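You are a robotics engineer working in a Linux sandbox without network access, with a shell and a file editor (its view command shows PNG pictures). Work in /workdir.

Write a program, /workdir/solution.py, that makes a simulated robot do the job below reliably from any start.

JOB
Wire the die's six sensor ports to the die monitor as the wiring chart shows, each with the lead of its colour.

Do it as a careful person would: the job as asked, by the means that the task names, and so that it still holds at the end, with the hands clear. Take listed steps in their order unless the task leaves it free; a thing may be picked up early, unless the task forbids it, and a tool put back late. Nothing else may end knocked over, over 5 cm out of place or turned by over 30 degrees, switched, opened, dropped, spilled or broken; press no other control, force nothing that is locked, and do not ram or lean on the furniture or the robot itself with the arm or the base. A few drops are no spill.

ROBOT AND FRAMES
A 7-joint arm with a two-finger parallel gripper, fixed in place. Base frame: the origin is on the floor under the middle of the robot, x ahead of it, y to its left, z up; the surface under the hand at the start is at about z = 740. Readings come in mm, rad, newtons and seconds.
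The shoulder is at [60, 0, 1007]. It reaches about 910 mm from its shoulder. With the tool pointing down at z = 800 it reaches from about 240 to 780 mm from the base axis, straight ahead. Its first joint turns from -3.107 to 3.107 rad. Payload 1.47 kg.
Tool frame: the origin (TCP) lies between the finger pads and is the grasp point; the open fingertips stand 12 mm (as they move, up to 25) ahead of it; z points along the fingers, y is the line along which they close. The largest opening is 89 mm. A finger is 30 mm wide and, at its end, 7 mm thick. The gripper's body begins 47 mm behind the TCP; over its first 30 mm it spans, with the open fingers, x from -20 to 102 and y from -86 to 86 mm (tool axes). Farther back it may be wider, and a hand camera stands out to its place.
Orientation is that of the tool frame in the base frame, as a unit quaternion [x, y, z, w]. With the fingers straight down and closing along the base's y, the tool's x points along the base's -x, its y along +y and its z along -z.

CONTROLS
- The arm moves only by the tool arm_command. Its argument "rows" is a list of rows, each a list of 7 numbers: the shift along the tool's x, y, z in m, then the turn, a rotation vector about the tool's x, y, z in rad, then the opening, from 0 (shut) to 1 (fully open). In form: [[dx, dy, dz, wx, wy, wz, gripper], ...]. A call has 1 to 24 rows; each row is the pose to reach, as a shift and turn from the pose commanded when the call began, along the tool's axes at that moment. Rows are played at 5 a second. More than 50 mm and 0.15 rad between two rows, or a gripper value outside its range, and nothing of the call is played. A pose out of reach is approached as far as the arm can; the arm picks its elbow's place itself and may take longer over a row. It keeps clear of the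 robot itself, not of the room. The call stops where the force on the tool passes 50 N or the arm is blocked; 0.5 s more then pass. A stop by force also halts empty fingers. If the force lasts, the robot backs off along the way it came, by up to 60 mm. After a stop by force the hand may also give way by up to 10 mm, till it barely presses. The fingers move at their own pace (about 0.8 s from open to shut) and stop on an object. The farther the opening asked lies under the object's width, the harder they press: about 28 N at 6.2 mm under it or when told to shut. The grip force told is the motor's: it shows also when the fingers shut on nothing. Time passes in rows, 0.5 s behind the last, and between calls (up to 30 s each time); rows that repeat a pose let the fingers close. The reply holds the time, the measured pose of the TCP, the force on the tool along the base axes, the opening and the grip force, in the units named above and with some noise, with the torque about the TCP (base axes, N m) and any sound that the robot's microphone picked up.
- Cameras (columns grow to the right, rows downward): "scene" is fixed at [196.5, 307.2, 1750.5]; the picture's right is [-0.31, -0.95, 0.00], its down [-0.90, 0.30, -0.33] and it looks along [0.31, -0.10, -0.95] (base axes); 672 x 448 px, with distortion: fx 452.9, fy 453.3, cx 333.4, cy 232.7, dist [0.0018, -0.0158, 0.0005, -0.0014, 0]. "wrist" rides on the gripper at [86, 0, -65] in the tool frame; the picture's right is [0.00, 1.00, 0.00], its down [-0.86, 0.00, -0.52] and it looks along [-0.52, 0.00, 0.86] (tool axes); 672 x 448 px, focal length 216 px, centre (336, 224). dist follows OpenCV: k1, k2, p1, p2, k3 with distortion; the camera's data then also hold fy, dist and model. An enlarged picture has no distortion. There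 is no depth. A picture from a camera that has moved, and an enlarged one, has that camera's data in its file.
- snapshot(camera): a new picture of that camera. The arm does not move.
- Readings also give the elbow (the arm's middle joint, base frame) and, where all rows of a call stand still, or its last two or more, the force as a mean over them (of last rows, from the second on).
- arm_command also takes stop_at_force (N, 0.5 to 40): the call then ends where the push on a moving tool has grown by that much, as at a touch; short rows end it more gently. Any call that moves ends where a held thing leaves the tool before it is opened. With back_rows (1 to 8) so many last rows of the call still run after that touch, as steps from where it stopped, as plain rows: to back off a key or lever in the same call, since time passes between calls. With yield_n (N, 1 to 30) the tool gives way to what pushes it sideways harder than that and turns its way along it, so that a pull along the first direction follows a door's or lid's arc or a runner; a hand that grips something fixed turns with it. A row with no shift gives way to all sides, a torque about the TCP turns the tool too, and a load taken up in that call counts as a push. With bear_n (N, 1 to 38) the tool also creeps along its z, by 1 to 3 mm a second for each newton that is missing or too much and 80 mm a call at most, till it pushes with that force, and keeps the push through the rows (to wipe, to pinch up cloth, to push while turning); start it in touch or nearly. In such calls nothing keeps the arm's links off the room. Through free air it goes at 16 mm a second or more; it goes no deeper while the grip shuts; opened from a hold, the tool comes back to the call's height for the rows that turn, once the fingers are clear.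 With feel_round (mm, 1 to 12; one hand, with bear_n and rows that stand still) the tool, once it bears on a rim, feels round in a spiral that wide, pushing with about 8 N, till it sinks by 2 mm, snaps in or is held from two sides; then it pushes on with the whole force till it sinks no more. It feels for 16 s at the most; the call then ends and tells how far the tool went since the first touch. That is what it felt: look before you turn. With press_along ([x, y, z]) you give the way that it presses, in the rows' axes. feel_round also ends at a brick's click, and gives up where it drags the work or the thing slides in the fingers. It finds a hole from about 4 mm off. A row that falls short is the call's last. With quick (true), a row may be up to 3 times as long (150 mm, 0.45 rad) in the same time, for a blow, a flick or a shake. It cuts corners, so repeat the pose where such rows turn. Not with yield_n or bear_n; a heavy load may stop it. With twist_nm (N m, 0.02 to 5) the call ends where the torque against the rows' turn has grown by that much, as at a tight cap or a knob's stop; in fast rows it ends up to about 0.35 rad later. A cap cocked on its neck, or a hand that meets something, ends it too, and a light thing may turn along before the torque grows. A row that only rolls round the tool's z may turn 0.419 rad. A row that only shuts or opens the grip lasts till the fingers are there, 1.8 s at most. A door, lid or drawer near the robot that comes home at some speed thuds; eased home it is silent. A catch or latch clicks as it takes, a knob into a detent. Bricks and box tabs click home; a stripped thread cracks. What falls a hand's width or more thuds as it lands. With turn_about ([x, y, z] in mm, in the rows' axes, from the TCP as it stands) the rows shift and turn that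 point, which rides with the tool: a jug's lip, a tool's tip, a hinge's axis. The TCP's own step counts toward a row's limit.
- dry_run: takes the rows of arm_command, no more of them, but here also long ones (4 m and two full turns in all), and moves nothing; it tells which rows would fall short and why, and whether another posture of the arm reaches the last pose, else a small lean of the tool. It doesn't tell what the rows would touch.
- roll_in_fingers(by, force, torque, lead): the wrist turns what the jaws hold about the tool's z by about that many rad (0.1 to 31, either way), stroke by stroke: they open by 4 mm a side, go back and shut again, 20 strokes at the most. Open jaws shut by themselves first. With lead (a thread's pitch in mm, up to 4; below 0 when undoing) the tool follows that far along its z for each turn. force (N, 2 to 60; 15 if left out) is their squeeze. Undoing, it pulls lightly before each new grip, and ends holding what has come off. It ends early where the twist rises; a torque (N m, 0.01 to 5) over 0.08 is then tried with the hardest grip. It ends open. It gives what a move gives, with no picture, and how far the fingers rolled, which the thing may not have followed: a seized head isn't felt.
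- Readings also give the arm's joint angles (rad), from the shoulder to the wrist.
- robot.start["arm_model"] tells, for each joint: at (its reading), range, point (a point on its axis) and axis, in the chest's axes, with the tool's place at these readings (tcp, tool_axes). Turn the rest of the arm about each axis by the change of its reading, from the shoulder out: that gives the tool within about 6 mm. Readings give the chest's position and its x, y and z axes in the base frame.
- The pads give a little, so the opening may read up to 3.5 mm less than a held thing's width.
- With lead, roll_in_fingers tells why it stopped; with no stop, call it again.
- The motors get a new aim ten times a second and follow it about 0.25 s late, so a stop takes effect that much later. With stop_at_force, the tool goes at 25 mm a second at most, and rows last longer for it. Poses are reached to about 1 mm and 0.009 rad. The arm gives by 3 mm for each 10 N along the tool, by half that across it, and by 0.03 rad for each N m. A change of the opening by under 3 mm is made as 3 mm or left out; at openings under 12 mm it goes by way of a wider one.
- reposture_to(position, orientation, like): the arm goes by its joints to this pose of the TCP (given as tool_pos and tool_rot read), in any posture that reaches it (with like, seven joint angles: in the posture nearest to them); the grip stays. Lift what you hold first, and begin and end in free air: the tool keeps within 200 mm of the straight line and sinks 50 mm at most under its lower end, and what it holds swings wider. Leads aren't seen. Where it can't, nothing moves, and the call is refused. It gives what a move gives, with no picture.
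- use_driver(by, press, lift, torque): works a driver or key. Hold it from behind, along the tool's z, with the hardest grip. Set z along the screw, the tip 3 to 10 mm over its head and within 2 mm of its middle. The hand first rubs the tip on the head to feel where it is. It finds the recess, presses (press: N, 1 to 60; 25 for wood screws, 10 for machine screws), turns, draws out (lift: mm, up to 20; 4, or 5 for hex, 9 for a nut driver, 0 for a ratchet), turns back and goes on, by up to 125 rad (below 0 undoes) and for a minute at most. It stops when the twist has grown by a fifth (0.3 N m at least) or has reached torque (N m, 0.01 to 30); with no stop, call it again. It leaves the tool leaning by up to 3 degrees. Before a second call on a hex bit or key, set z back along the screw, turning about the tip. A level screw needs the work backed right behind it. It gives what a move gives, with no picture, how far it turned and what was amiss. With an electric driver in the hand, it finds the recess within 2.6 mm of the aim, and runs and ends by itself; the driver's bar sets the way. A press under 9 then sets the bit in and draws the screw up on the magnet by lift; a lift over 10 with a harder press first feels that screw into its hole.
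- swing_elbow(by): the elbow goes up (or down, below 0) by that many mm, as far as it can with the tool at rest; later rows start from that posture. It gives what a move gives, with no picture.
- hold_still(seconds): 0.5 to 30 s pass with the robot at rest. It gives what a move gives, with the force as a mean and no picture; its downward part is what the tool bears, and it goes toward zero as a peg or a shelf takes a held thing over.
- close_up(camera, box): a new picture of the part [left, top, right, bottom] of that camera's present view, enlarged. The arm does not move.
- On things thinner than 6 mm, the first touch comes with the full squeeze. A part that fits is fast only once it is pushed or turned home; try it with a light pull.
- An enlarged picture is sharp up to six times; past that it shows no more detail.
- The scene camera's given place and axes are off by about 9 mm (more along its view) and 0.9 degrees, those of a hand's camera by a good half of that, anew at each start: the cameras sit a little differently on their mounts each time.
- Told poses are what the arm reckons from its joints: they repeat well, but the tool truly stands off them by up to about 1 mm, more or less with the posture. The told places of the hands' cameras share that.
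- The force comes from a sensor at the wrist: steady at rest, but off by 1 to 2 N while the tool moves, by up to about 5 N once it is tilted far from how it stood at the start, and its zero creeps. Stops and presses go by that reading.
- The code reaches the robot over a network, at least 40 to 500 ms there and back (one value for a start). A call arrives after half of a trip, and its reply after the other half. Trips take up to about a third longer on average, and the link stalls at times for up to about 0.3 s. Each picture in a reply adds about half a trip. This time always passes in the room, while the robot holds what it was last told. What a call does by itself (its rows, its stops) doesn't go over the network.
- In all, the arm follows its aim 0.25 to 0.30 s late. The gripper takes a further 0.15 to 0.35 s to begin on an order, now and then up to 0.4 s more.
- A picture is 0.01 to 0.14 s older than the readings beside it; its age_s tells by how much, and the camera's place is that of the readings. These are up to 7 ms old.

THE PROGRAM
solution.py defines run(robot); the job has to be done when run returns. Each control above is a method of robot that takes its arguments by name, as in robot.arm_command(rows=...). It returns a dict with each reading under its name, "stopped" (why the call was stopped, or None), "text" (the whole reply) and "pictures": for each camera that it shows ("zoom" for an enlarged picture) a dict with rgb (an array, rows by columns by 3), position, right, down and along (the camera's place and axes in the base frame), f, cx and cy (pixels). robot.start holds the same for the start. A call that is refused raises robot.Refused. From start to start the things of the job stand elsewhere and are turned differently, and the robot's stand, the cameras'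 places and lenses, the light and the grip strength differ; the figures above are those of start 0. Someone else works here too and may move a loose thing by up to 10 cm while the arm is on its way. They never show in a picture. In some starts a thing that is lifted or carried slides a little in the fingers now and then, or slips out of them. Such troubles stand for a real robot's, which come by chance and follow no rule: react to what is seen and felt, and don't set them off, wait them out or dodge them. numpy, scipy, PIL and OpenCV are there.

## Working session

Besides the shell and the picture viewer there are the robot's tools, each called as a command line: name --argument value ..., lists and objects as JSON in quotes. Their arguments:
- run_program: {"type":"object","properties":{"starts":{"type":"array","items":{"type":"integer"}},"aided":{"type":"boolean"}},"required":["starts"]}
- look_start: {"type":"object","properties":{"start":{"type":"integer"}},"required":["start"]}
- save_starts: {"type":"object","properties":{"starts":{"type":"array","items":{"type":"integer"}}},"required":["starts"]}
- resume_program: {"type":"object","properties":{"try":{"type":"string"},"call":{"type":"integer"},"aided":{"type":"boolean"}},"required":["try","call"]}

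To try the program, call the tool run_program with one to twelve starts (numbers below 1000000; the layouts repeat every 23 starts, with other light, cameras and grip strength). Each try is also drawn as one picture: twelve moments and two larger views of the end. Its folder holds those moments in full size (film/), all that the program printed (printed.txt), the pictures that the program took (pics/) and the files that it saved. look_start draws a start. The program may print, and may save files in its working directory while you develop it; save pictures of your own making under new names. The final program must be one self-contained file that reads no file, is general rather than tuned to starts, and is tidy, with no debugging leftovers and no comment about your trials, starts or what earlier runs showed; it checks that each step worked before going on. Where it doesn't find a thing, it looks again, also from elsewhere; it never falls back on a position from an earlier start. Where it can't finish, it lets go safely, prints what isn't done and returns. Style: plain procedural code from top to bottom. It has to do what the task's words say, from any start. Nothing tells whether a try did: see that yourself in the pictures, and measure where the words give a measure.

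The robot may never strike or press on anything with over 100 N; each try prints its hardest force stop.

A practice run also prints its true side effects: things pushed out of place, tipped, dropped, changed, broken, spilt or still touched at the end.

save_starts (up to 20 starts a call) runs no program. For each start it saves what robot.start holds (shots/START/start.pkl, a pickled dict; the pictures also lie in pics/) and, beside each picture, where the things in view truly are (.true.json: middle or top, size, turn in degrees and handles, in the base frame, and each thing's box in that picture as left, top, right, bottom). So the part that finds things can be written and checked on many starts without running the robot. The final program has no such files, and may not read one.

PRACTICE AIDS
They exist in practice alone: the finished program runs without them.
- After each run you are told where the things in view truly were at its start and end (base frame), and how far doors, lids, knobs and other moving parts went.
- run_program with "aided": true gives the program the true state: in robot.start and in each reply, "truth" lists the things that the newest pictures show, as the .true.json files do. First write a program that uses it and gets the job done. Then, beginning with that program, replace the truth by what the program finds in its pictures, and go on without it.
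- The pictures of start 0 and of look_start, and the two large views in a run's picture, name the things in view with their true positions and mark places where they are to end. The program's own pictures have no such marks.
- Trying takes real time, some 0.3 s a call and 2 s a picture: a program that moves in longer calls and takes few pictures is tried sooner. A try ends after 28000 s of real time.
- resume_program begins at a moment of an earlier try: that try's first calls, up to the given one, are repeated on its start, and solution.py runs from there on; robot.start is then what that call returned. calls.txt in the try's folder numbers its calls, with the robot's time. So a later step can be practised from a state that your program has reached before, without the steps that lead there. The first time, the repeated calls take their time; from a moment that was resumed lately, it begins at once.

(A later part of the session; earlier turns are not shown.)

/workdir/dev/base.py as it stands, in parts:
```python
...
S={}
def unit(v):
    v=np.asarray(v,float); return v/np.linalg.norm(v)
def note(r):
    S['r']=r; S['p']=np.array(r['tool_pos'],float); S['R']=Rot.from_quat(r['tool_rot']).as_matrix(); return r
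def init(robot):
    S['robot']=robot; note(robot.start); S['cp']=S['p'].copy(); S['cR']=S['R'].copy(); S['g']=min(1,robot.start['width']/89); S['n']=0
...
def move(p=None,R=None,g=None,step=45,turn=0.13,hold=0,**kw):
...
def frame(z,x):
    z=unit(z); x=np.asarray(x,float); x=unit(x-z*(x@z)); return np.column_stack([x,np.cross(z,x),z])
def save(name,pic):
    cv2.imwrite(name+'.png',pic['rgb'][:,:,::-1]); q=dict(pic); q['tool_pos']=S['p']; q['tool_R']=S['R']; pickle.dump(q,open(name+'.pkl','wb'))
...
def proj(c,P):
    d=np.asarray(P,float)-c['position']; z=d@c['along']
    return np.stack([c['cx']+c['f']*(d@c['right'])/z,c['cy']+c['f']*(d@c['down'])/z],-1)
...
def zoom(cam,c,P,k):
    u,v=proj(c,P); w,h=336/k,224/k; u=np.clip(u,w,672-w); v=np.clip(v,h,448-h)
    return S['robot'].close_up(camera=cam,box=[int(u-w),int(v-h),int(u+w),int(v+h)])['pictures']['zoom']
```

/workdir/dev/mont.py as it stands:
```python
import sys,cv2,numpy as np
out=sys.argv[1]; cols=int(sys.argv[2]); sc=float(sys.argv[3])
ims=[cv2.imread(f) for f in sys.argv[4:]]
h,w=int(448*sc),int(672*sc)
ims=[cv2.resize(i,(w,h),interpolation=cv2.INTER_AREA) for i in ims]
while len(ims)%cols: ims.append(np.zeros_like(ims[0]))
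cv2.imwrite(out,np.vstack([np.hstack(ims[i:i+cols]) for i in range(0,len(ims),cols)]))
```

View /workdir/pics/v.png

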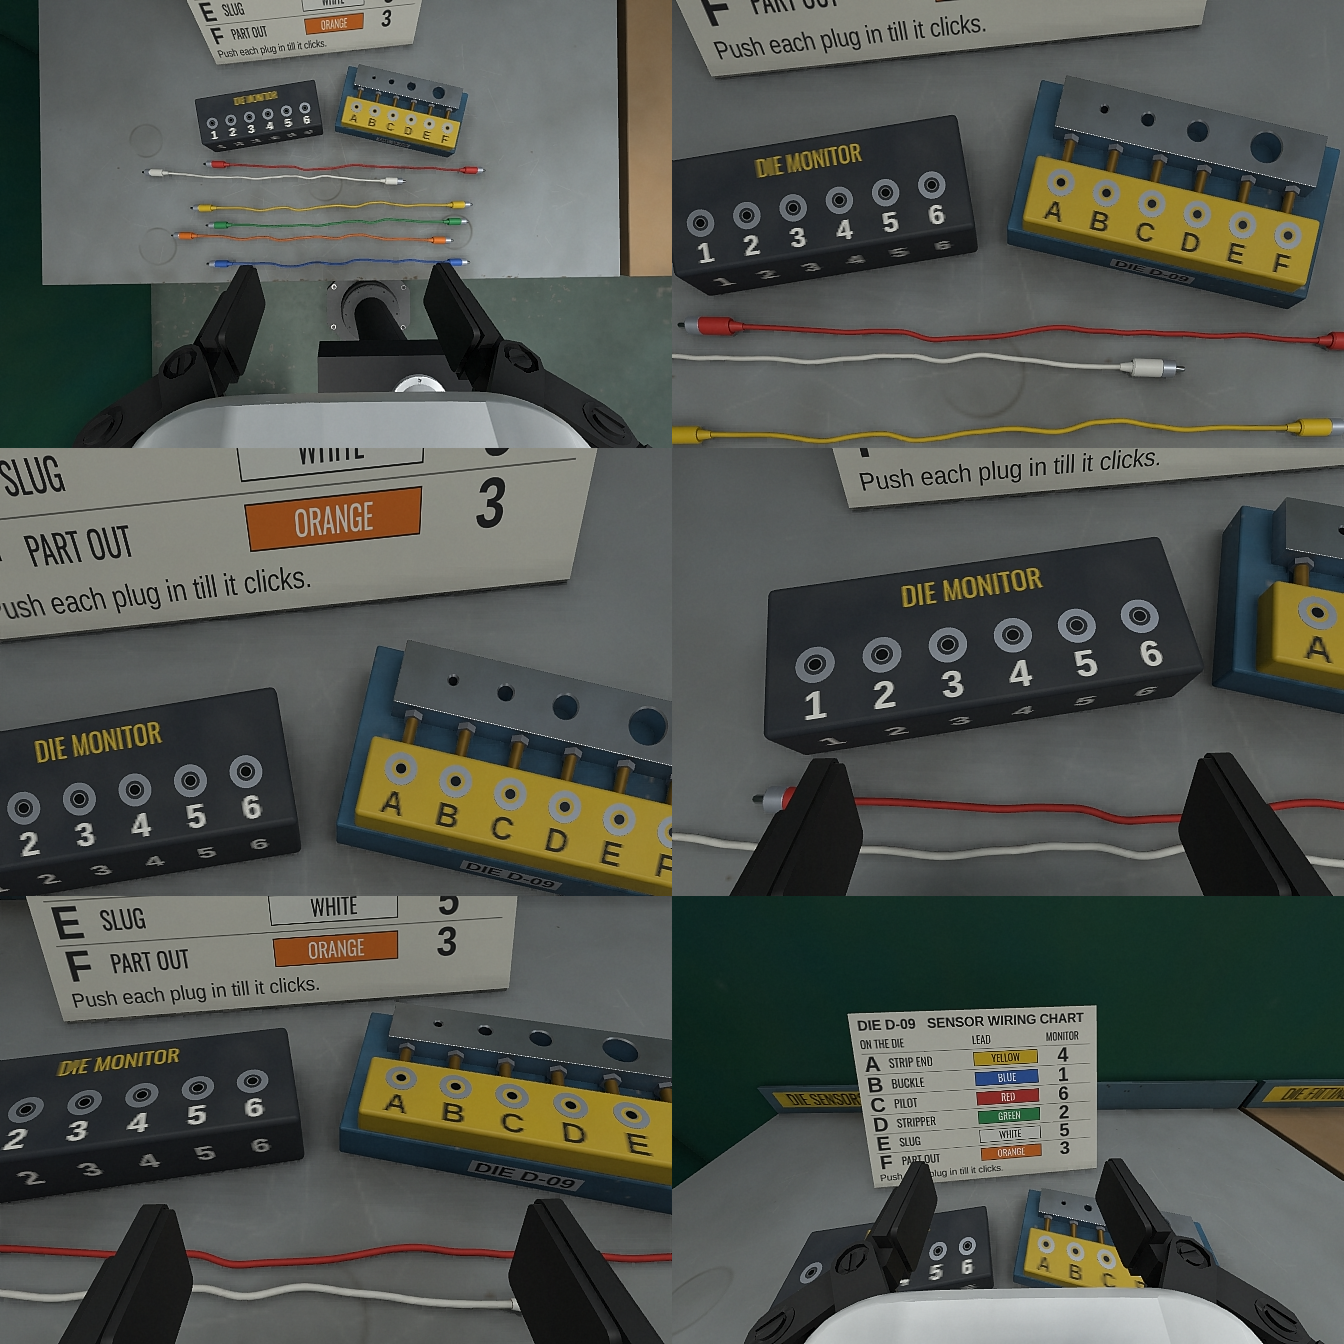

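```bash
cd /workdir; cat > dev/rings.py <<'EOF'
from base import *
from scipy.optimize import least_squares
import scipy.ndimage as ndi
def top_view(c,z,x0,x1,y0,y1,res):
    xs=np.arange(x1,x0,-res); ys=np.arange(y1,y0,-res)
    P=np.stack(np.broadcast_arrays(xs[:,None],ys[None,:],z),-1).astype(float)
    uv=proj(c,P).astype(np.float32)-0.5
    return cv2.remap(c['rgb'],uv[...,0],uv[...,1],cv2.INTER_LINEAR),P
def ringt(res,ro=11,ri=6):
    n=int(15/res); y,x=np.mgrid[-n:n+1,-n:n+1]*res; r=np.hypot(x,y)
    return (np.clip((ro-r)/res+.5,0,1)*np.clip((r-ri)/res+.5,0,1)).astype(np.float32)
def rings(c,z=790,res=.5,thr=.7):
    im,P=top_view(c,z,450,820,-200,480,res)
    T=ringt(res); m=cv2.matchTemplate(im[:,:,2].astype(np.float32),T,cv2.TM_CCOEFF_NORMED); n=len(T)//2
    out=[]
    for i,j in zip(*np.nonzero((m==ndi.maximum_filter(m,31))&(m>thr))):
        if not(0<i<m.shape[0]-1 and 0<j<m.shape[1]-1): continue
        di=.5*(m[i-1,j]-m[i+1,j])/(m[i-1,j]-2*m[i,j]+m[i+1,j]); dj=.5*(m[i,j-1]-m[i,j+1])/(m[i,j-1]-2*m[i,j]+m[i,j+1])
        out.append((P[i+n,j+n]-[di*res,dj*res,0],m[i,j]))
    return out,im
if __name__=='__main__':
    np.set_printoptions(precision=2,suppress=True,linewidth=150)
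    obs=[];ref=None
    for nme in ['o0','o1','o2','z0','z1','z2','z3','z4','v0','v1','v2','v3','v4']:
        c=pickle.load(open(f'../runs/004_start8/{nme}.pkl','rb')); o,im=rings(c)
        o.sort(key=lambda a:-a[0][1])
        print(nme,len(o),np.array([s for p,s in o]), c['tool_R'].T@(c['position']-c['tool_pos']),c['f'],c['cx'],c['cy'])
        if ref is None: ref=np.array([p for p,s in o]); print(ref)
        if nme=='z0': cv2.imwrite('../pics/v.png',im[:,:,::-1])
        for p,s in o:
            d=np.linalg.norm(ref-p,axis=1)
            if d.min()<19: obs.append((c,d.argmin(),proj(c,p),nme))
    def fix(c,x):
        A=np.column_stack([c['right'],c['down'],c['along']]); B=A@Rot.from_rotvec(x[3:6]).as_matrix()
        k=1+x[6]
        return dict(position=c['position']+A@x[:3],right=B[:,0],down=B[:,1],along=B[:,2],f=c['f']*k,cx=c['cx'],cy=c['cy'])
    for fw in (1e4,1):
        def res(x):
            P=x[7:].reshape(-1,3)
            return np.r_[np.concatenate([(proj(fix(c,x),P[i])-uv)/c['f']*np.linalg.norm(c['position']-P[i]) for c,i,uv,n in obs]),x[:3]*.02,x[3:6]*5,x[6]*fw]
        s=least_squares(res,np.r_[np.zeros(7),ref.ravel()],loss='soft_l1',f_scale=.5)
        P=s.x[7:].reshape(-1,3); print(s.x[:3],np.degrees(s.x[3:6]),s.x[6]*100); print(P,np.linalg.norm(np.diff(P,axis=0),axis=1))
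        r=s.fun[:-7].reshape(-1,2)
        for n in dict.fromkeys(o[3] for o in obs):
            q=r[[o[3]==n for o in obs]]; print(n,q.mean(0),q.std(0))
EOF
cd dev; python3 rings.py
```

```text
o0 12 [0.9  0.89 0.9  0.91 0.91 0.91 0.78 0.77 0.79 0.8  0.79 0.8 ] [ 85.75  -1.36 -64.15] 216.4 336.0 224.0
[[641.03 403.51 790.  ]
 [646.82 368.5  790.  ]
 [652.6  333.56 790.  ]
 [658.28 298.65 790.  ]
 [664.08 263.63 790.  ]
 [669.84 228.77 790.  ]
 [671.73 130.96 790.  ]
 [663.65  96.52 790.  ]
 [655.55  62.21 790.  ]
 [647.63  27.85 790.  ]
 [639.56  -6.7  790.  ]
 [631.63 -40.89 790.  ]]
o1 12 [0.87 0.87 0.88 0.87 0.86 0.88 0.9  0.91 0.91 0.91 0.9  0.9 ] [ 85.84  -1.36 -64.1 ] 540.7 337.2 475.1
o2 10 [0.85 0.86 0.85 0.85 0.86 0.9  0.91 0.91 0.9  0.9 ] [ 85.84  -1.36 -64.1 ] 649.3 339.0 672.0
z0 7 [0.81 0.83 0.83 0.84 0.84 0.85 0.86] [ 85.37  -0.47 -64.38] 432.9 332.0 228.0
z1 6 [0.88 0.89 0.9  0.9  0.89 0.89] [ 85.65  -1.45 -64.48] 432.9 332.0 228.0
z2 10 [0.79 0.82 0.82 0.82 0.84 0.87 0.87 0.87 0.87 0.88] [ 85.34  -0.64 -64.23] 432.9 334.0 226.0
z3 9 [0.84 0.84 0.86 0.88 0.88 0.86 0.84 0.81 0.79] [ 86.21  -0.73 -65.38] 432.9 334.0 228.0
z4 10 [0.88 0.87 0.88 0.86 0.86 0.86 0.89 0.9  0.84 0.88] [ 85.6   -0.73 -63.39] 432.9 334.0 224.0
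v0 11 [0.87 0.87 0.88 0.87 0.87 0.88 0.84 0.85 0.84 0.83 0.82] [ 85.43  -0.47 -64.3 ] 216.4 336.0 224.0
v1 11 [0.86 0.86 0.85 0.84 0.86 0.83 0.85 0.87 0.87 0.87 0.88] [ 85.65  -1.15 -64.49] 216.4 336.0 224.0
v2 12 [0.86 0.87 0.86 0.87 0.88 0.87 0.73 0.73 0.74 0.76 0.76 0.76] [ 85.21  -0.74 -64.29] 216.4 336.0 224.0
v3 9 [0.8  0.86 0.86 0.88 0.88 0.9  0.77 0.74 0.71] [ 85.93  -0.96 -65.39] 216.4 336.0 224.0
v4 12 [0.9  0.9  0.9  0.9  0.87 0.89 0.82 0.86 0.82 0.9  0.91 0.91] [ 85.6   -0.65 -63.45] 216.4 336.0 224.0
[-5.75  2.48 -6.39] [-0.    0.18  0.72] -0.00016423798257399615
[[643.32 407.38 791.75]
 [649.74 372.95 789.88]
 [655.13 337.54 789.95]
 [660.55 302.04 790.  ]
 [666.05 266.58 790.01]
 [671.39 231.11 790.05]
 [672.22 131.81 789.99]
 [663.73  96.96 790.  ]
 [655.11  62.03 790.12]
 [646.48  27.14 790.14]
 [637.78  -7.73 790.27]
 [629.44 -42.78 790.06]] [35.07 35.82 35.91 35.88 35.88 99.3  35.87 35.98 35.95 35.93 36.03]
o0 [ 0.27 -0.06] [0.11 0.09]
o1 [ 0.07 -0.05] [0.09 0.07]
o2 [ 0.08 -0.03] [0.06 0.06]
z0 [ 0.02 -0.19] [0.08 0.1 ]
z1 [0.21 0.24] [0.16 0.05]
z2 [-0.53 -0.35] [0.25 0.14]
z3 [0.21 0.05] [0.16 0.22]
z4 [0.34 1.28] [0.49 0.68]
v0 [-0.07 -0.36] [0.12 0.12]
v1 [-0.03  0.28] [0.31 0.24]
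v2 [-0.8  -0.36] [0.49 0.18]
v3 [0.23 0.  ] [0.25 0.17]
v4 [0.1  1.16] [0.5  0.85]
[-5.75  2.07 -6.19] [-0.06  0.18  0.72] -0.19517692474293127
[[643.36 407.25 792.24]
 [649.82 372.97 790.18]
 [655.22 337.58 790.23]
 [660.63 302.08 790.27]
 [666.14 266.62 790.27]
 [671.49 231.13 790.3 ]
 [672.31 131.81 790.23]
 [663.82  96.94 790.23]
 [655.19  62.01 790.36]
 [646.55  27.11 790.39]
 [637.86  -7.77 790.52]
 [629.48 -42.71 790.44]] [34.95 35.8  35.91 35.88 35.88 99.33 35.88 35.98 35.95 35.95 35.94]
o0 [ 0.27 -0.06] [0.13 0.09]
o1 [ 0.07 -0.05] [0.09 0.07]
o2 [ 0.08 -0.02] [0.06 0.06]
z0 [ 0.01 -0.19] [0.1  0.09]
z1 [0.24 0.27] [0.14 0.05]
z2 [-0.52 -0.42] [0.19 0.13]
z3 [ 0.21 -0.  ] [0.14 0.16]
z4 [0.35 1.22] [0.51 0.62]
v0 [-0.07 -0.35] [0.13 0.11]
v1 [-0.01  0.32] [0.32 0.25]
v2 [-0.79 -0.45] [0.42 0.21]
v3 [0.22 0.03] [0.27 0.12]
v4 [0.12 1.14] [0.5  0.77]
```

```bash
cd /workdir; cat >> dev/base.py <<'EOF'
CAM=np.array([86,0,-65.]); UP=np.array([0,0,1.])
def look_pose(cam_at,target,up=(1,0,0)):
    a=unit(np.asarray(target,float)-cam_at); up=np.asarray(up,float); u=unit(up-a*(up@a))
    s,c=0.5168,0.8561
    R=frame(c*a+s*u,-s*a+c*u)
    return np.asarray(cam_at,float)-R@CAM,R
def repost(p,R,like):
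    r=note(S['robot'].reposture_to(position=[float(v) for v in p],orientation=[float(v) for v in Rot.from_matrix(R).as_quat()],like=[float(v) for v in like]))
    S['cp']=S['p'].copy(); S['cR']=S['R'].copy(); return r
def snap(cam): return note(S['robot'].snapshot(camera=cam))['pictures'][cam]
def brief(tag,r): print(tag,{k:r[k] for k in r if k in('time','tool_pos','contact_force','mean force','moment','width','gripper_force','joint angles','stopped') or 'sound' in k or 'hear' in k}, np.round(S['p']-S['cp'],1))
def shot(name,P,k=3,ks=3):
    c=snap('wrist'); save(name+'_w',c); save(name+'_z',zoom('wrist',c,P,k))
    save(name+'_s',zoom('scene',S['robot'].start['pictures']['scene'] if 'sc' not in S else S['sc'],P,ks))
EOF
cat dev/base.py > solution.py; cat >> solution.py <<'EOF'
def run(robot):
    init(robot)
    p,R=look_pose([450,170,1200],[450,170,740]); repost(p,R,[0.3,-0.5,0,2.2,0,0.8,0.3])
    tau=np.radians(25); s,c=np.sin(tau),np.cos(tau); C=np.array([7.3,0,21.4]); a=np.array([-c,0,s])
    die=np.array([[672.22,131.81,790],[663.73,96.96,790],[655.11,62.03,790],[646.48,27.14,790],[637.78,-7.73,790],[629.44,-42.78,790]])
    cen=np.array([559,-119,747.5]); t=np.array([-.035,-.999,0]); G=cen-8*t
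    R=frame(-c*UP+s*t,-t); p=G-R@C
    brief('above',move(p+100*UP,R,g=0.3)); shot('a',G)
    brief('near',move(p+10*UP,R)); shot('b',G)
    r=move(p-10*UP,R,step=3,stop_at_force=4); brief('touch',r); print(r['text'],p)
    brief('up',move(S['p']+1.5*UP,hold=2))
    r=move(g=0,hold=6); brief('shut',r); shot('c',G)
    brief('lift',move(S['cp']+110*UP)); shot('d',S['p']+S['R']@C)
    h=unit(np.cross(die[0]-die[5],UP)); print(h)
    R=frame(c*h-s*UP,UP); tip=C+36*a; p=die[2]-R@tip
    brief('hover',move(p+50*UP,R)); shot('e',die[2]+40*UP)
    brief('hover',move(p+10*UP,R)); shot('f',die[2]+20*UP)
    r=move(p-12*UP,R,step=2,stop_at_force=8); brief('push',r); print(r['text'],p); shot('g',die[2]+20*UP)
    r=move(S['cp']-10*UP,R,step=2,stop_at_force=20); brief('push',r); print(r['text'],p); shot('h',die[2]+20*UP)
    r=move(g=.3,hold=5); brief('open',r); 
    r=move(S['cp']-50*R[:,2]); brief('back',r); shot('i',die[2]+20*UP)
    p,R=look_pose([400,170,1200],[450,170,740]); move(p,R); shot('j',die[2])
EOF
```

```text
(no output)
```

run_program --starts '[8]' --aided true

```text
start 8: the program crashed; ended at 9 s after 3 calls; force stops 0; side effects: none; picture: runs/005_start8/film.png
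truly, at the start (base frame, mm): yellow lead middle [486.0, 180.0, 743.0]; yellow plug middle [486.0, 452.0, 747.0], turned 0.0 degrees; yellow plug middle [486.0, -92.0, 747.0], turned -180.0 degrees; blue lead middle [365.0, 168.0, 743.0]; blue plug middle [367.0, 420.0, 747.0], turned 180.0 degrees; blue plug middle [364.0, -84.0, 747.0], turned -1.0 degrees; red lead middle [570.0, 152.0, 743.0]; red plug middle [578.0, 424.0, 747.0], turned -2.0 degrees; red plug middle [559.0, -119.0, 747.0], turned 178.0 degrees; green lead middle [450.0, 169.0, 743.0]; green plug middle [449.0, 420.0, 747.0], turned 0.0 degrees; green plug middle [450.0, -83.0, 747.0], turned -179.0 degrees; white lead middle [550.0, 301.0, 743.0]; white plug middle [562.0, 553.0, 747.0], turned -3.0 degrees; white plug middle [538.0, 50.0, 747.0], turned 178.0 degrees; orange lead middle [420.0, 222.0, 743.0]
truly, at the end (base frame, mm): yellow lead middle [486.0, 180.0, 743.0]; yellow plug middle [486.0, 452.0, 747.0], turned 0.0 degrees; yellow plug middle [486.0, -92.0, 747.0], turned -180.0 degrees; blue lead middle [365.0, 168.0, 743.0]; blue plug middle [367.0, 420.0, 747.0], turned 180.0 degrees; blue plug middle [364.0, -84.0, 747.0], turned -1.0 degrees; red lead middle [570.0, 152.0, 743.0]; red plug middle [578.0, 424.0, 747.0], turned -2.0 degrees; red plug middle [559.0, -119.0, 747.0], turned 178.0 degrees; green lead middle [450.0, 169.0, 743.0]; green plug middle [449.0, 420.0, 747.0], turned 0.0 degrees; green plug middle [450.0, -83.0, 747.0], turned -179.0 degrees; white lead middle [550.0, 301.0, 743.0]; white plug middle [562.0, 553.0, 747.0], turned -3.0 degrees; white plug middle [538.0, 50.0, 747.0], turned 178.0 degrees; orange lead middle [420.0, 222.0, 743.0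]
above {'stopped': None, 'time': 8.0, 'tool_pos': [559.3, -107.4, 869.0], 'contact_force': [-0.1, 0.2, -0.6], 'moment': [-0.06, -0.01, -0.01], 'width': 26.5, 'gripper_force': 0.0, 'joint angles': [0.243, 0.271, -0.318, 2.056, -0.468, 0.871, -1.286]} [-0.1  1.2 -1. ]
Traceback (most recent call last):
  File "solution.py", line 61, in run
    brief('above',move(p+100*UP,R,g=0.3)); shot('a',G)
                                           ~~~~^^^^^^^
  File "solution.py", line 52, in shot
    c=snap('wrist'); save(name+'_w',c); save(name+'_z',zoom('wrist',c,P,k))
  File "solution.py", line 49, in snap
    def snap(cam): return note(S['robot'].snapshot(camera=cam))['pictures'][cam]
                          ~~~~^^^^^^^^^^^^^^^^^^^^^^^^^^^^^^^^^
  File "solution.py", line 7, in note
    S['r']=r; S['p']=np.array(r['tool_pos'],float); S['R']=Rot.from_quat(r['tool_rot']).as_matrix(); return r
                              ~^^^^^^^^^^^^
KeyError: 'tool_pos'
```

```bash
cd /workdir; sed -i "s/def snap(cam): return note(S\['robot'\].snapshot(camera=cam))\['pictures'\]\[cam\]//" dev/base.py solution.py
```

```text
(no output)
```

run_program --starts '[8]' --aided true

```text
start 8: the program ran to its end; ended at 49 s after 44 calls; force stops 0; side effects: none; picture: runs/006_start8/film.png
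truly, at the start (base frame, mm): yellow lead middle [486.0, 180.0, 743.0]; yellow plug middle [486.0, 452.0, 747.0], turned 0.0 degrees; yellow plug middle [486.0, -92.0, 747.0], turned -180.0 degrees; blue lead middle [365.0, 168.0, 743.0]; blue plug middle [367.0, 420.0, 747.0], turned 180.0 degrees; blue plug middle [364.0, -84.0, 747.0], turned -1.0 degrees; red lead middle [570.0, 152.0, 743.0]; red plug middle [578.0, 424.0, 747.0], turned -2.0 degrees; red plug middle [559.0, -119.0, 747.0], turned 178.0 degrees; green lead middle [450.0, 169.0, 743.0]; green plug middle [449.0, 420.0, 747.0], turned 0.0 degrees; green plug middle [450.0, -83.0, 747.0], turned -179.0 degrees; white lead middle [550.0, 301.0, 743.0]; white plug middle [562.0, 553.0, 747.0], turned -3.0 degrees; white plug middle [538.0, 50.0, 747.0], turned 178.0 degrees; orange lead middle [420.0, 222.0, 743.0]
truly, at the end (base frame, mm): yellow lead middle [486.0, 180.0, 743.0]; yellow plug middle [486.0, 452.0, 747.0], turned 0.0 degrees; yellow plug middle [486.0, -92.0, 747.0], turned -180.0 degrees; blue lead middle [365.0, 168.0, 743.0]; blue plug middle [367.0, 420.0, 747.0], turned 180.0 degrees; blue plug middle [364.0, -84.0, 747.0], turned -1.0 degrees; red lead middle [646.0, 196.0, 798.0]; red plug middle [579.0, 411.0, 748.0], turned 1.0 degrees; red plug middle [656.0, 61.0, 813.0], turned 157.0 degrees; green lead middle [450.0, 169.0, 743.0]; green plug middle [449.0, 420.0, 747.0], turned 0.0 degrees; green plug middle [450.0, -83.0, 747.0], turned -179.0 degrees; white lead middle [550.0, 301.0, 743.0]; white plug middle [562.0, 553.0, 747.0], turned -3.0 degrees; white plug middle [538.0, 50.0, 747.0], turned 178.0 degrees; orange lead middle [420.0, 222.0, 743.0]
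0.6  0.2]
STOP stopped in row 10: the force on the tool changed by as much as was asked; the commanded pose now lies on the row's line, as far along as the tool got
push {'stopped': "stopped in row 10: the force on the tool changed by as much as was asked; the commanded pose now lies on the row's line, as far along as the tool got", 'time': 34.2, 'tool_pos': [632.9, 65.4, 826.0], 'contact_force': [0.4, -2.1, 0.9], 'moment': [-0.1, -0.09, -0.06], 'width': 14.8, 'gripper_force': 28.0, 'joint angles': [0.923, 0.831, -0.586, 2.354, 0.562, -0.848, 0.363]} [0. 0. 0.]
time: 34.2
tool_pos: [632.9, 65.4, 826.0]
tool_rot: [0.834, -0.105, 0.537, 0.068]
contact_force: [0.4, -2.1, 0.9]
moment: [-0.1, -0.09, -0.06]
width: 14.8
gripper_force: 28.0
joint angles: [0.923, 0.831, -0.586, 2.354, 0.562, -0.848, 0.363]
elbow: [232.0, 179.1, 1171.9]
joints allow a turn about the tool's z of: [4.363, -5.585]
chest position: [0.0, -0.2, 1007.0]
chest axes: [[1.0, 0.0, 0.0], [0.0, 1.0, 0.0], [0.0, 0.0, 1.0]]
stopped in row 10: the force on the tool changed by as much as was asked; the commanded pose now lies on the row's line, as far along as the tool got [633.27581175  67.3800577  828.42798396]
push {'stopped': None, 'time': 37.4, 'tool_pos': [633.5, 64.8, 823.1], 'contact_force': [-3.5, -3.4, 13.0], 'moment': [-0.26, -0.26, -0.15], 'width': 14.8, 'gripper_force': 28.2, 'joint angles': [0.902, 0.836, -0.576, 2.354, 0.532, -0.866, 0.38]} [ 0.6 -0.6  7.1]
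time: 37.4
tool_pos: [633.5, 64.8, 823.1]
tool_rot: [0.834, -0.103, 0.538, 0.062]
contact_force: [-3.5, -3.4, 13.0]
moment: [-0.26, -0.26, -0.15]
width: 14.8
gripper_force: 28.2
joint angles: [0.902, 0.836, -0.576, 2.354, 0.532, -0.866, 0.38]
elbow: [236.1, 176.1, 1170.8]
joints allow a turn about the tool's z of: [4.538, -5.411]
chest position: [-0.3, -0.3, 1007.0]
chest axes: [[1.0, 0.0, 0.0004], [0.0, 1.0, 0.0001], [-0.0004, -0.0001, 1.0]] [633.27581175  67.3800577  828.42798396]
open {'stopped': None, 'time': 42.1, 'tool_pos': [633.6, 64.9, 823.0], 'contact_force': [-0.5, 0.4, -0.7], 'mean force': [-0.35, 0.19, -0.53], 'moment': [-0.06, -0.12, -0.06], 'width': 26.8, 'gripper_force': 0.2, 'joint angles': [0.902, 0.834, -0.576, 2.356, 0.532, -0.864, 0.375]} [ 0.7 -0.5  7. ]
back {'stopped': None, 'time': 43.3, 'tool_pos': [589.0, 77.2, 837.1], 'contact_force': [0.1, 0.1, 0.0], 'moment': [-0.02, -0.01, -0.04], 'width': 26.8, 'gripper_force': 0.0, 'joint angles': [0.997, 0.717, -0.572, 2.506, 0.593, -0.89, 0.335]} [ 0.1  1.  -0. ]
```

```bash
cd /workdir; f=runs/006_start8; grep -E "^(above|near|touch|up|shut|lift|hover|push|open|back)|sound|stopped in" $f/printed.txt | cut -c1-420; python3 dev/mont.py pics/v.png 3 .75 $f/{b,c,d,e}_{w,z,s}.png;  python3 dev/mont.py pics/w.png 3 .75 $f/{f,h,i,j}_{w,z,s}.png
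```

```text
above {'stopped': None, 'time': 8.0, 'tool_pos': [559.3, -107.4, 869.0], 'contact_force': [-0.1, 0.2, -0.6], 'moment': [-0.06, -0.01, -0.01], 'width': 26.5, 'gripper_force': 0.0, 'joint angles': [0.243, 0.271, -0.318, 2.056, -0.468, 0.871, -1.286]} [-0.1  1.2 -1. ]
near {'stopped': None, 'time': 10.8, 'tool_pos': [558.7, -107.3, 779.0], 'contact_force': [0.4, -0.1, 0.0], 'moment': [0.03, 0.05, -0.04], 'width': 26.5, 'gripper_force': 0.1, 'joint angles': [0.22, 0.457, -0.312, 2.091, -0.499, 0.667, -1.197]} [-0.7  1.3 -1. ]
STOP stopped in row 6: the force on the tool changed by as much as was asked; the commanded pose now lies on the row's line, as far along as the tool got
touch {'stopped': "stopped in row 6: the force on the tool changed by as much as was asked; the commanded pose now lies on the row's line, as far along as the tool got", 'time': 14.3, 'tool_pos': [559.7, -107.3, 768.5], 'contact_force': [-0.2, 0.1, 0.4], 'moment': [0.02, 0.0, -0.01], 'width': 26.5, 'gripper_force': 0.0, 'joint angles': [0.216, 0.483, -0.311, 2.086, -0.503, 0.644, -1.187]} [0. 0. 0.]
stopped in row 6: the force on the tool changed by as much as was asked; the commanded pose now lies on the row's line, as far along as the tool got [ 559.36489564 -108.58483587  769.9804597 ]
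up {'stopped': None, 'time': 15.8, 'tool_pos': [559.3, -107.5, 769.9], 'contact_force': [0.1, 0.0, -0.4], 'mean force': [0.07, -0.02, -0.36], 'moment': [-0.02, 0.0, -0.02], 'width': 26.5, 'gripper_force': 0.1, 'joint angles': [0.216, 0.48, -0.311, 2.087, -0.503, 0.646, -1.189]} [-0.4 -0.2 -0.1]
shut {'stopped': None, 'time': 18.6, 'tool_pos': [559.4, -107.6, 769.8], 'contact_force': [0.0, 0.0, -0.4], 'mean force': [0.05, -0.02, -0.43], 'moment': [-0.01, -0.01, -0.01], 'width': 14.8, 'gripper_force': 27.9, 'joint angles': [0.216, 0.48, -0.311, 2.087, -0.503, 0.646, -1.189]} [-0.3 -0.3 -0.2]
lift {'stopped': None, 'time': 21.4, 'tool_pos': [558.6, -107.5, 879.7], 'contact_force': [-0.2, -0.3, -0.4], 'moment': [0.05, -0.03, 0.0], 'width': 14.8, 'gripper_force': 28.3, 'joint angles': [0.222, 0.25, -0.293, 2.049, -0.473, 0.899, -1.299]} [-1.1 -0.2 -0.3]
hover {'stopped': None, 'time': 27.4, 'tool_pos': [633.1, 67.2, 879.0], 'contact_force': [-0.4, -0.1, -0.9], 'moment': [-0.04, -0.12, -0.01], 'width': 14.8, 'gripper_force': 28.0, 'joint angles': [1.002, 0.66, -0.674, 2.409, 0.565, -0.756, 0.26]} [-0.2 -0.2  0.6]
hover {'stopped': None, 'time': 29.9, 'tool_pos': [633.1, 66.8, 838.6], 'contact_force': [-0.3, -0.4, -0.9], 'moment': [-0.02, -0.1, 0.01], 'width': 14.8, 'gripper_force': 27.4, 'joint angles': [0.935, 0.784, -0.604, 2.374, 0.546, -0.824, 0.344]} [-0.2 -0.6  0.2]
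STOP stopped in row 10: the force on the tool changed by as much as was asked; the commanded pose now lies on the row's line, as far along as the tool got
push {'stopped': "stopped in row 10: the force on the tool changed by as much as was asked; the commanded pose now lies on the row's line, as far along as the tool got", 'time': 34.2, 'tool_pos': [632.9, 65.4, 826.0], 'contact_force': [0.4, -2.1, 0.9], 'moment': [-0.1, -0.09, -0.06], 'width': 14.8, 'gripper_force': 28.0, 'joint angles': [0.923, 0.831, -0.586, 2.354, 0.562, -0.848, 0.363]} [0. 0. 0.]
stopped in row 10: the force on the tool changed by as much as was asked; the commanded pose now lies on the row's line, as far along as the tool got [633.27581175  67.3800577  828.42798396]
push {'stopped': None, 'time': 37.4, 'tool_pos': [633.5, 64.8, 823.1], 'contact_force': [-3.5, -3.4, 13.0], 'moment': [-0.26, -0.26, -0.15], 'width': 14.8, 'gripper_force': 28.2, 'joint angles': [0.902, 0.836, -0.576, 2.354, 0.532, -0.866, 0.38]} [ 0.6 -0.6  7.1]
open {'stopped': None, 'time': 42.1, 'tool_pos': [633.6, 64.9, 823.0], 'contact_force': [-0.5, 0.4, -0.7], 'mean force': [-0.35, 0.19, -0.53], 'moment': [-0.06, -0.12, -0.06], 'width': 26.8, 'gripper_force': 0.2, 'joint angles': [0.902, 0.834, -0.576, 2.356, 0.532, -0.864, 0.375]} [ 0.7 -0.5  7. ]
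back {'stopped': None, 'time': 43.3, 'tool_pos': [589.0, 77.2, 837.1], 'contact_force': [0.1, 0.1, 0.0], 'moment': [-0.02, -0.01, -0.04], 'width': 26.8, 'gripper_force': 0.0, 'joint angles': [0.997, 0.717, -0.572, 2.506, 0.593, -0.89, 0.335]} [ 0.1  1.  -0. ]
```

View /workdir/pics/v.png

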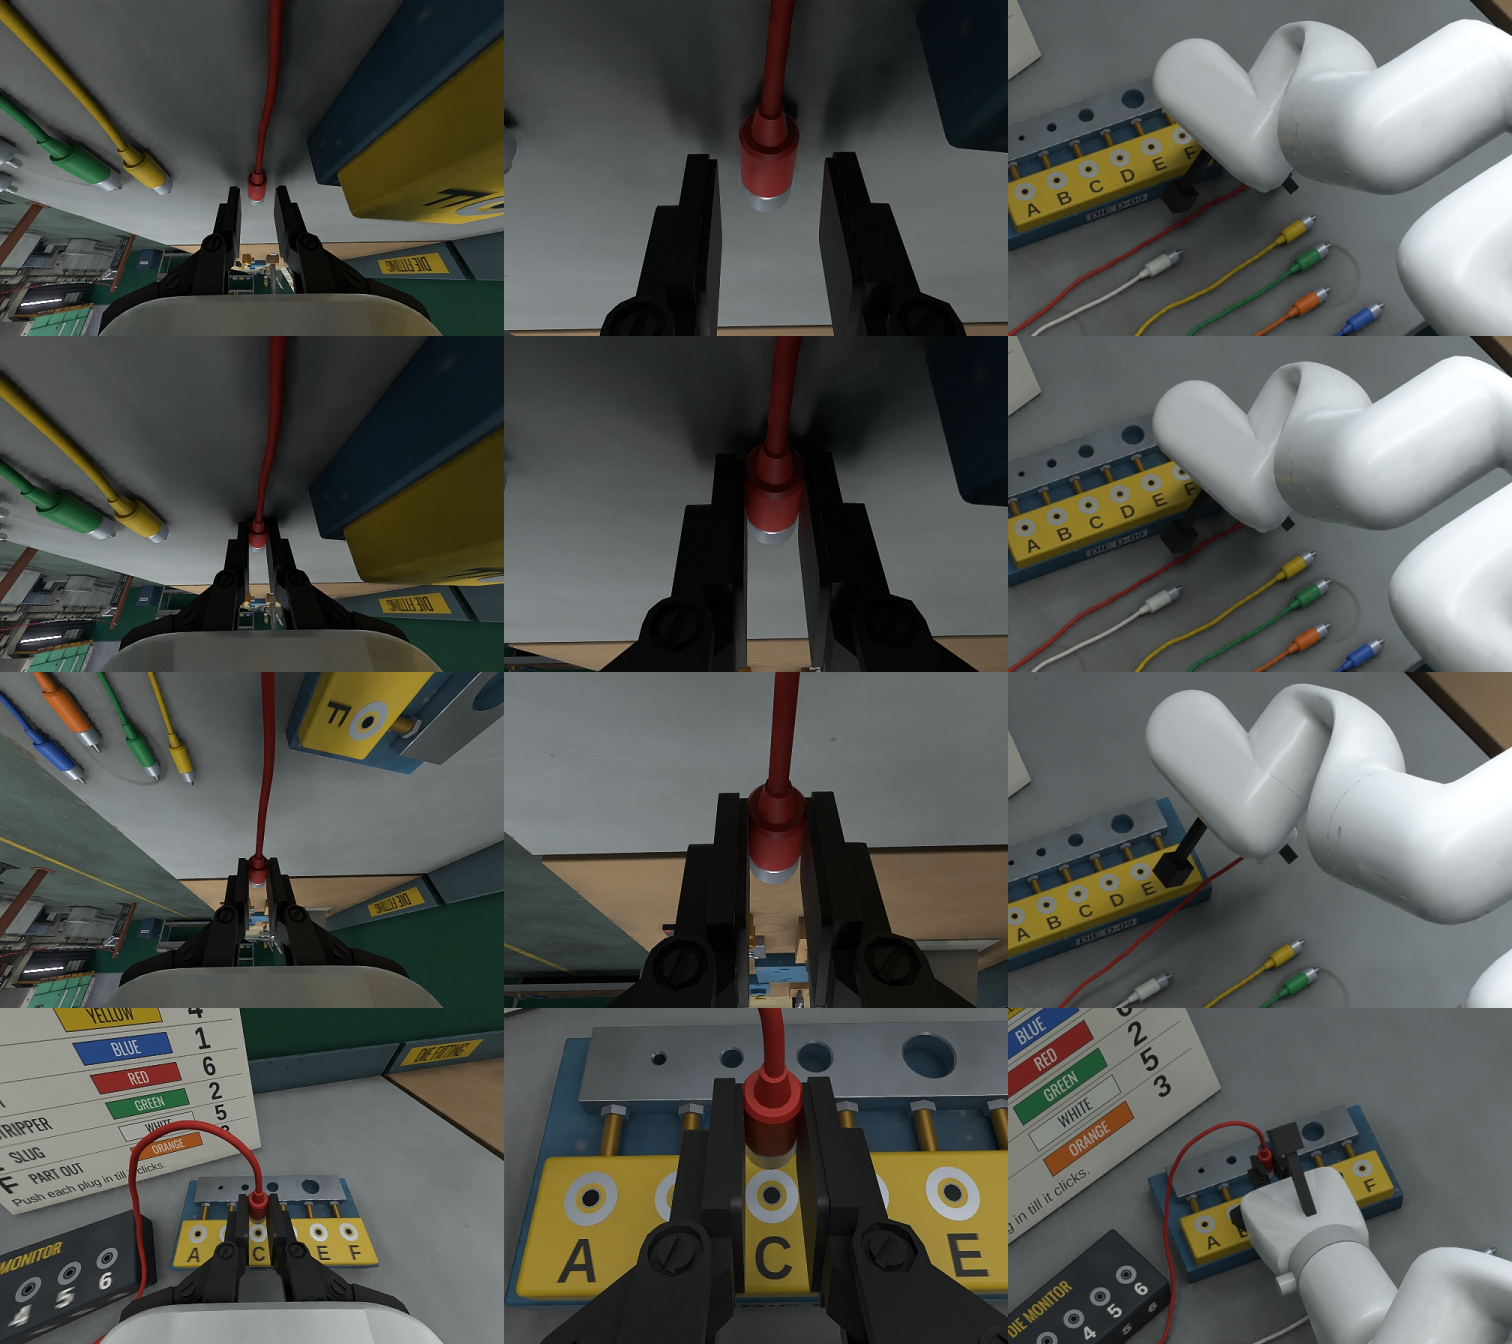

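View /workdir/pics/w.png

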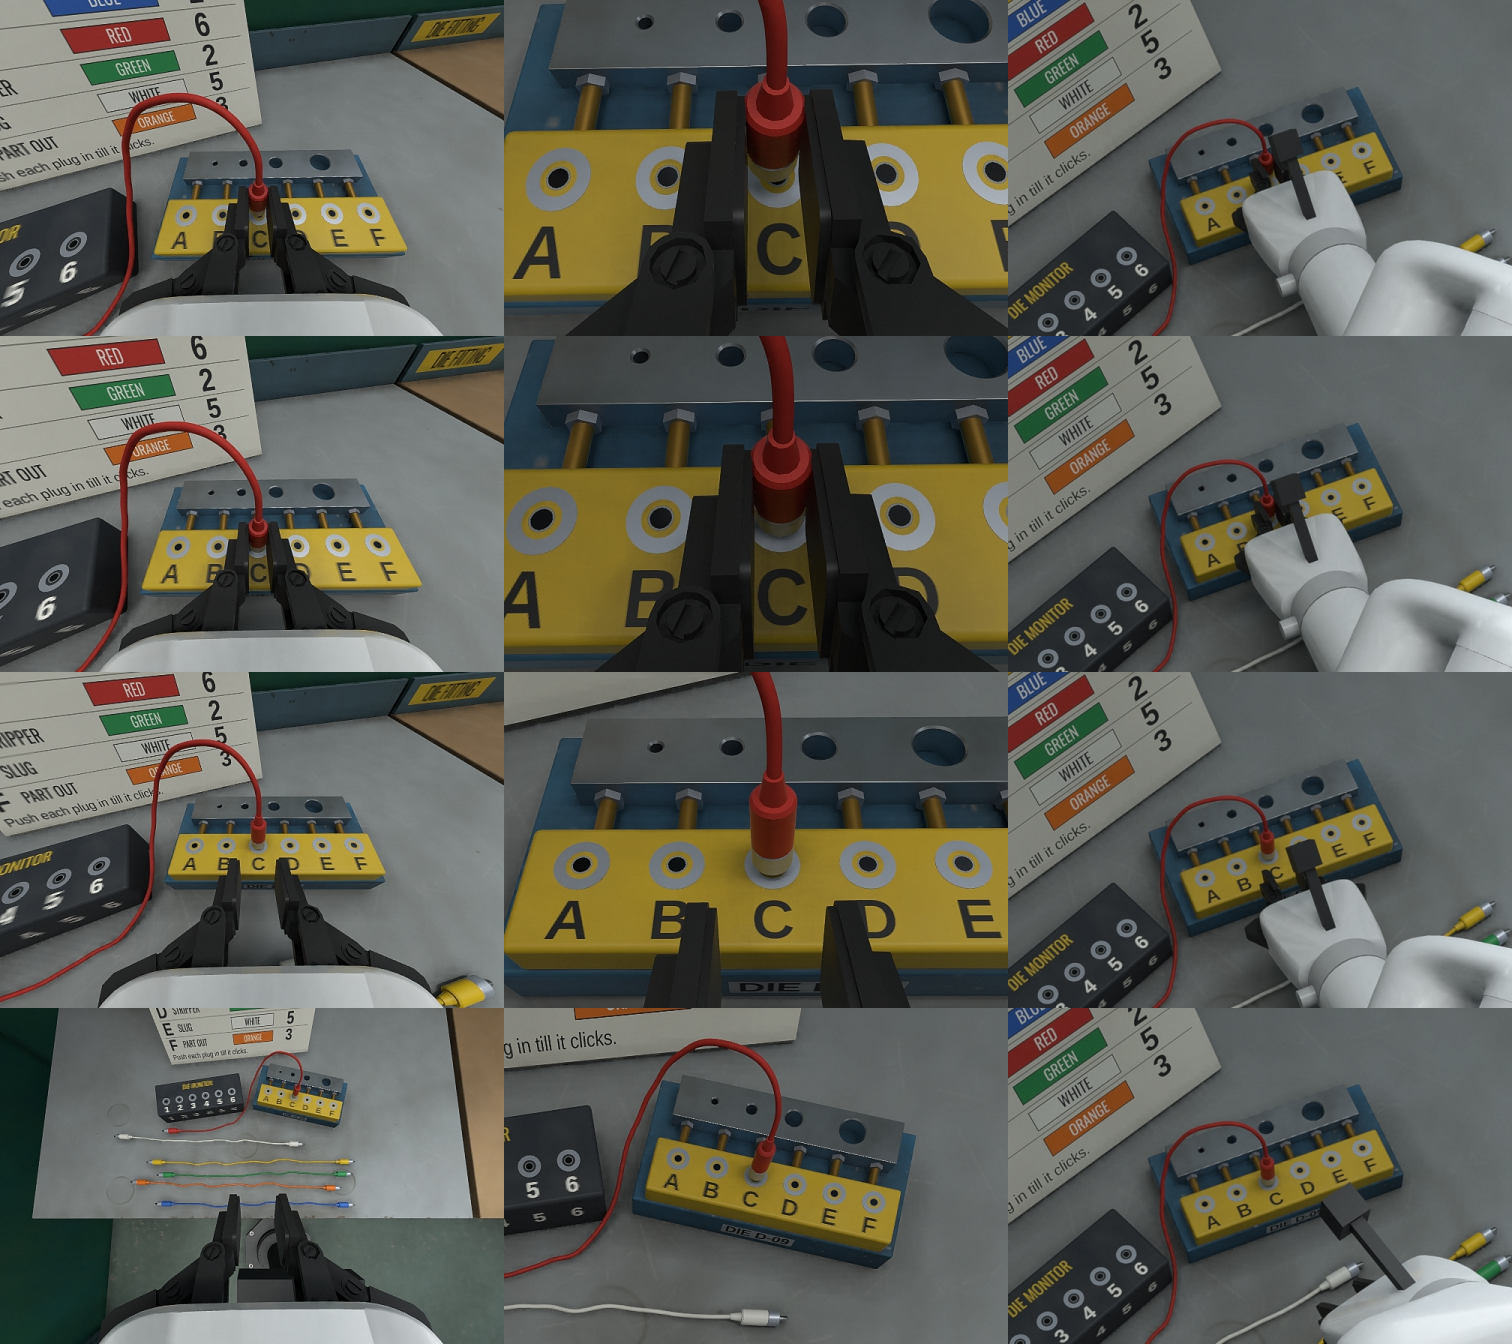

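```bash
cd /workdir; sed -n 20,36p runs/006_start8/calls.txt | tr '\n' ';'; cat dev/base.py > solution.py; cat >> solution.py <<'EOF'
def still(n=2,**kw):
    r=note(S['robot'].arm_command(rows=[[0,0,0,0,0,0,S['g']]]*n,**kw)); return r
def short(r): print(' | '.join(l for l in r['text'].split('\n') if not l.startswith(('chest','elbow','joint'))))
def tr(r): print([(t['centre'],t.get('tilt')) for t in r['truth']['things'] if t['name']=='red plug'] if isinstance(r['truth'],dict) else [(t['centre'],t.get('tilt')) for t in r['truth'] if t['name']=='red plug'])
def run(robot):
    init(robot); S['g']=0
    tau=np.radians(25); s,c=np.sin(tau),np.cos(tau); a=[-float(c),0,float(s)]
    for n in (4,8,12,16,20,25,30):
        r=still(8,bear_n=n,press_along=a); short(r)
        tr(robot.snapshot(camera='wrist'))
    r=move(g=.3,hold=5); short(r); tr(robot.snapshot(camera='wrist'))
EOF
```

```text
20 27.4 s arm_command;21 27.7 s snapshot;22 28.2 s close_up;23 28.7 s close_up;24 29.9 s arm_command;25 30.2 s snapshot;26 30.7 s close_up;27 31.2 s close_up;28 34.2 s arm_command;29 34.5 s snapshot;30 34.9 s close_up;31 35.4 s close_up;32 37.4 s arm_command;33 37.8 s snapshot;34 38.2 s close_up;35 38.6 s close_up;36 42.1 s arm_command;
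```

resume_program --try "runs/006_start8" --call 24 --aided true

```text
start 8: the program ran to its end; ended at 53 s after 16 calls; force stops 0; side effects: ds die is still touched; picture: runs/007_start8/film.png
truly, at the start (base frame, mm): yellow lead middle [486.0, 180.0, 743.0]; yellow plug middle [486.0, 452.0, 747.0], turned 0.0 degrees; yellow plug middle [486.0, -92.0, 747.0], turned -180.0 degrees; blue lead middle [365.0, 168.0, 743.0]; blue plug middle [367.0, 420.0, 747.0], turned 180.0 degrees; blue plug middle [364.0, -84.0, 747.0], turned -1.0 degrees; red lead middle [570.0, 152.0, 743.0]; red plug middle [578.0, 424.0, 747.0], turned -2.0 degrees; red plug middle [559.0, -119.0, 747.0], turned 178.0 degrees; green lead middle [450.0, 169.0, 743.0]; green plug middle [449.0, 420.0, 747.0], turned 0.0 degrees; green plug middle [450.0, -83.0, 747.0], turned -179.0 degrees; white lead middle [550.0, 301.0, 743.0]; white plug middle [562.0, 553.0, 747.0], turned -3.0 degrees; white plug middle [538.0, 50.0, 747.0], turned 178.0 degrees; orange lead middle [420.0, 222.0, 743.0]
truly, at the end (base frame, mm): yellow lead middle [486.0, 180.0, 743.0]; yellow plug middle [486.0, 452.0, 747.0], turned 0.0 degrees; yellow plug middle [486.0, -92.0, 747.0], turned -180.0 degrees; blue lead middle [365.0, 168.0, 743.0]; blue plug middle [367.0, 420.0, 747.0], turned 180.0 degrees; red lead middle [646.0, 196.0, 796.0]; red plug middle [579.0, 411.0, 748.0], turned 0.0 degrees; red plug middle [657.0, 60.0, 808.0], turned 156.0 degrees; green lead middle [450.0, 169.0, 743.0]; green plug middle [449.0, 420.0, 747.0], turned 0.0 degrees; green plug middle [450.0, -83.0, 747.0], turned -179.0 degrees; white lead middle [550.0, 301.0, 743.0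]; white plug middle [562.0, 553.0, 747.0], turned -3.0 degrees; orange lead middle [420.0, 222.0, 743.0]; orange plug middle [428.0, 493.0, 747.0], turned -2.0 degrees; sensor die middle [678.0, 36.0, 765.0], turned -104.0 degrees
time: 32.3 | tool_pos: [633.2, 65.1, 826.8] | tool_rot: [0.835, -0.104, 0.536, 0.065] | contact_force: [-0.3, -1.6, 3.0] | mean force: [-0.14, -0.4, 0.56] | moment: [-0.11, -0.11, -0.1] | width: 14.8 | gripper_force: 28.3
[([579.0, 411.0, 748.0], 90), ([656.0, 61.0, 816.0], 1)]
time: 35.2 | tool_pos: [632.9, 65.0, 825.5] | tool_rot: [0.834, -0.104, 0.538, 0.065] | contact_force: [-2.2, -1.6, 7.5] | mean force: [-1.97, -1.55, 6.54] | moment: [-0.13, -0.13, -0.09] | width: 14.8 | gripper_force: 27.9
[([579.0, 411.0, 748.0], 90), ([656.0, 61.0, 815.0], 1)]
time: 38.0 | tool_pos: [633.1, 65.0, 823.4] | tool_rot: [0.833, -0.105, 0.54, 0.065] | contact_force: [-3.6, -1.3, 11.3] | mean force: [-3.64, -1.49, 10.54] | moment: [-0.17, -0.22, -0.09] | width: 14.8 | gripper_force: 27.8
[([579.0, 411.0, 748.0], 90), ([656.0, 60.0, 813.0], 1)]
time: 41.0 | tool_pos: [633.4, 64.8, 818.4] | tool_rot: [0.83, -0.106, 0.544, 0.064] | contact_force: [-3.6, -2.0, 15.7] | mean force: [-2.7, -1.94, 13.23] | moment: [-0.15, -0.3, -0.09] | width: 14.8 | gripper_force: 28.2 | heard: snap
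[([579.0, 411.0, 748.0], 90), ([656.0, 60.0, 808.0], 0)]
time: 43.9 | tool_pos: [633.6, 64.7, 818.1] | tool_rot: [0.828, -0.106, 0.547, 0.065] | contact_force: [-4.8, -2.2, 19.2] | mean force: [-5.37, -2.64, 19.14] | moment: [-0.18, -0.4, -0.07] | width: 14.8 | gripper_force: 28.1
[([579.0, 411.0, 748.0], 90), ([656.0, 60.0, 808.0], 0)]
time: 46.8 | tool_pos: [634.1, 64.7, 817.7] | tool_rot: [0.826, -0.106, 0.55, 0.065] | contact_force: [-6.7, -1.9, 24.4] | mean force: [-6.86, -2.12, 24.04] | moment: [-0.22, -0.49, -0.08] | width: 14.8 | gripper_force: 27.5
[([579.0, 411.0, 748.0], 90), ([657.0, 60.0, 808.0], 1)]
time: 49.6 | tool_pos: [634.5, 64.7, 817.0] | tool_rot: [0.823, -0.107, 0.554, 0.065] | contact_force: [-7.5, -2.2, 29.5] | mean force: [-7.44, -2.03, 28.49] | moment: [-0.29, -0.61, -0.11] | width: 14.8 | gripper_force: 28.2
[([579.0, 411.0, 748.0], 90), ([657.0, 60.0, 808.0], 2)]
time: 52.6 | tool_pos: [635.1, 67.6, 812.7] | tool_rot: [0.829, -0.104, 0.546, 0.064] | contact_force: [-3.8, 1.0, 22.4] | mean force: [-4.56, 0.33, 23.82] | moment: [-0.26, -0.34, -0.09] | width: 27.2 | gripper_force: 0.7
[([579.0, 411.0, 748.0], 90), ([657.0, 60.0, 808.0], 1)]
```

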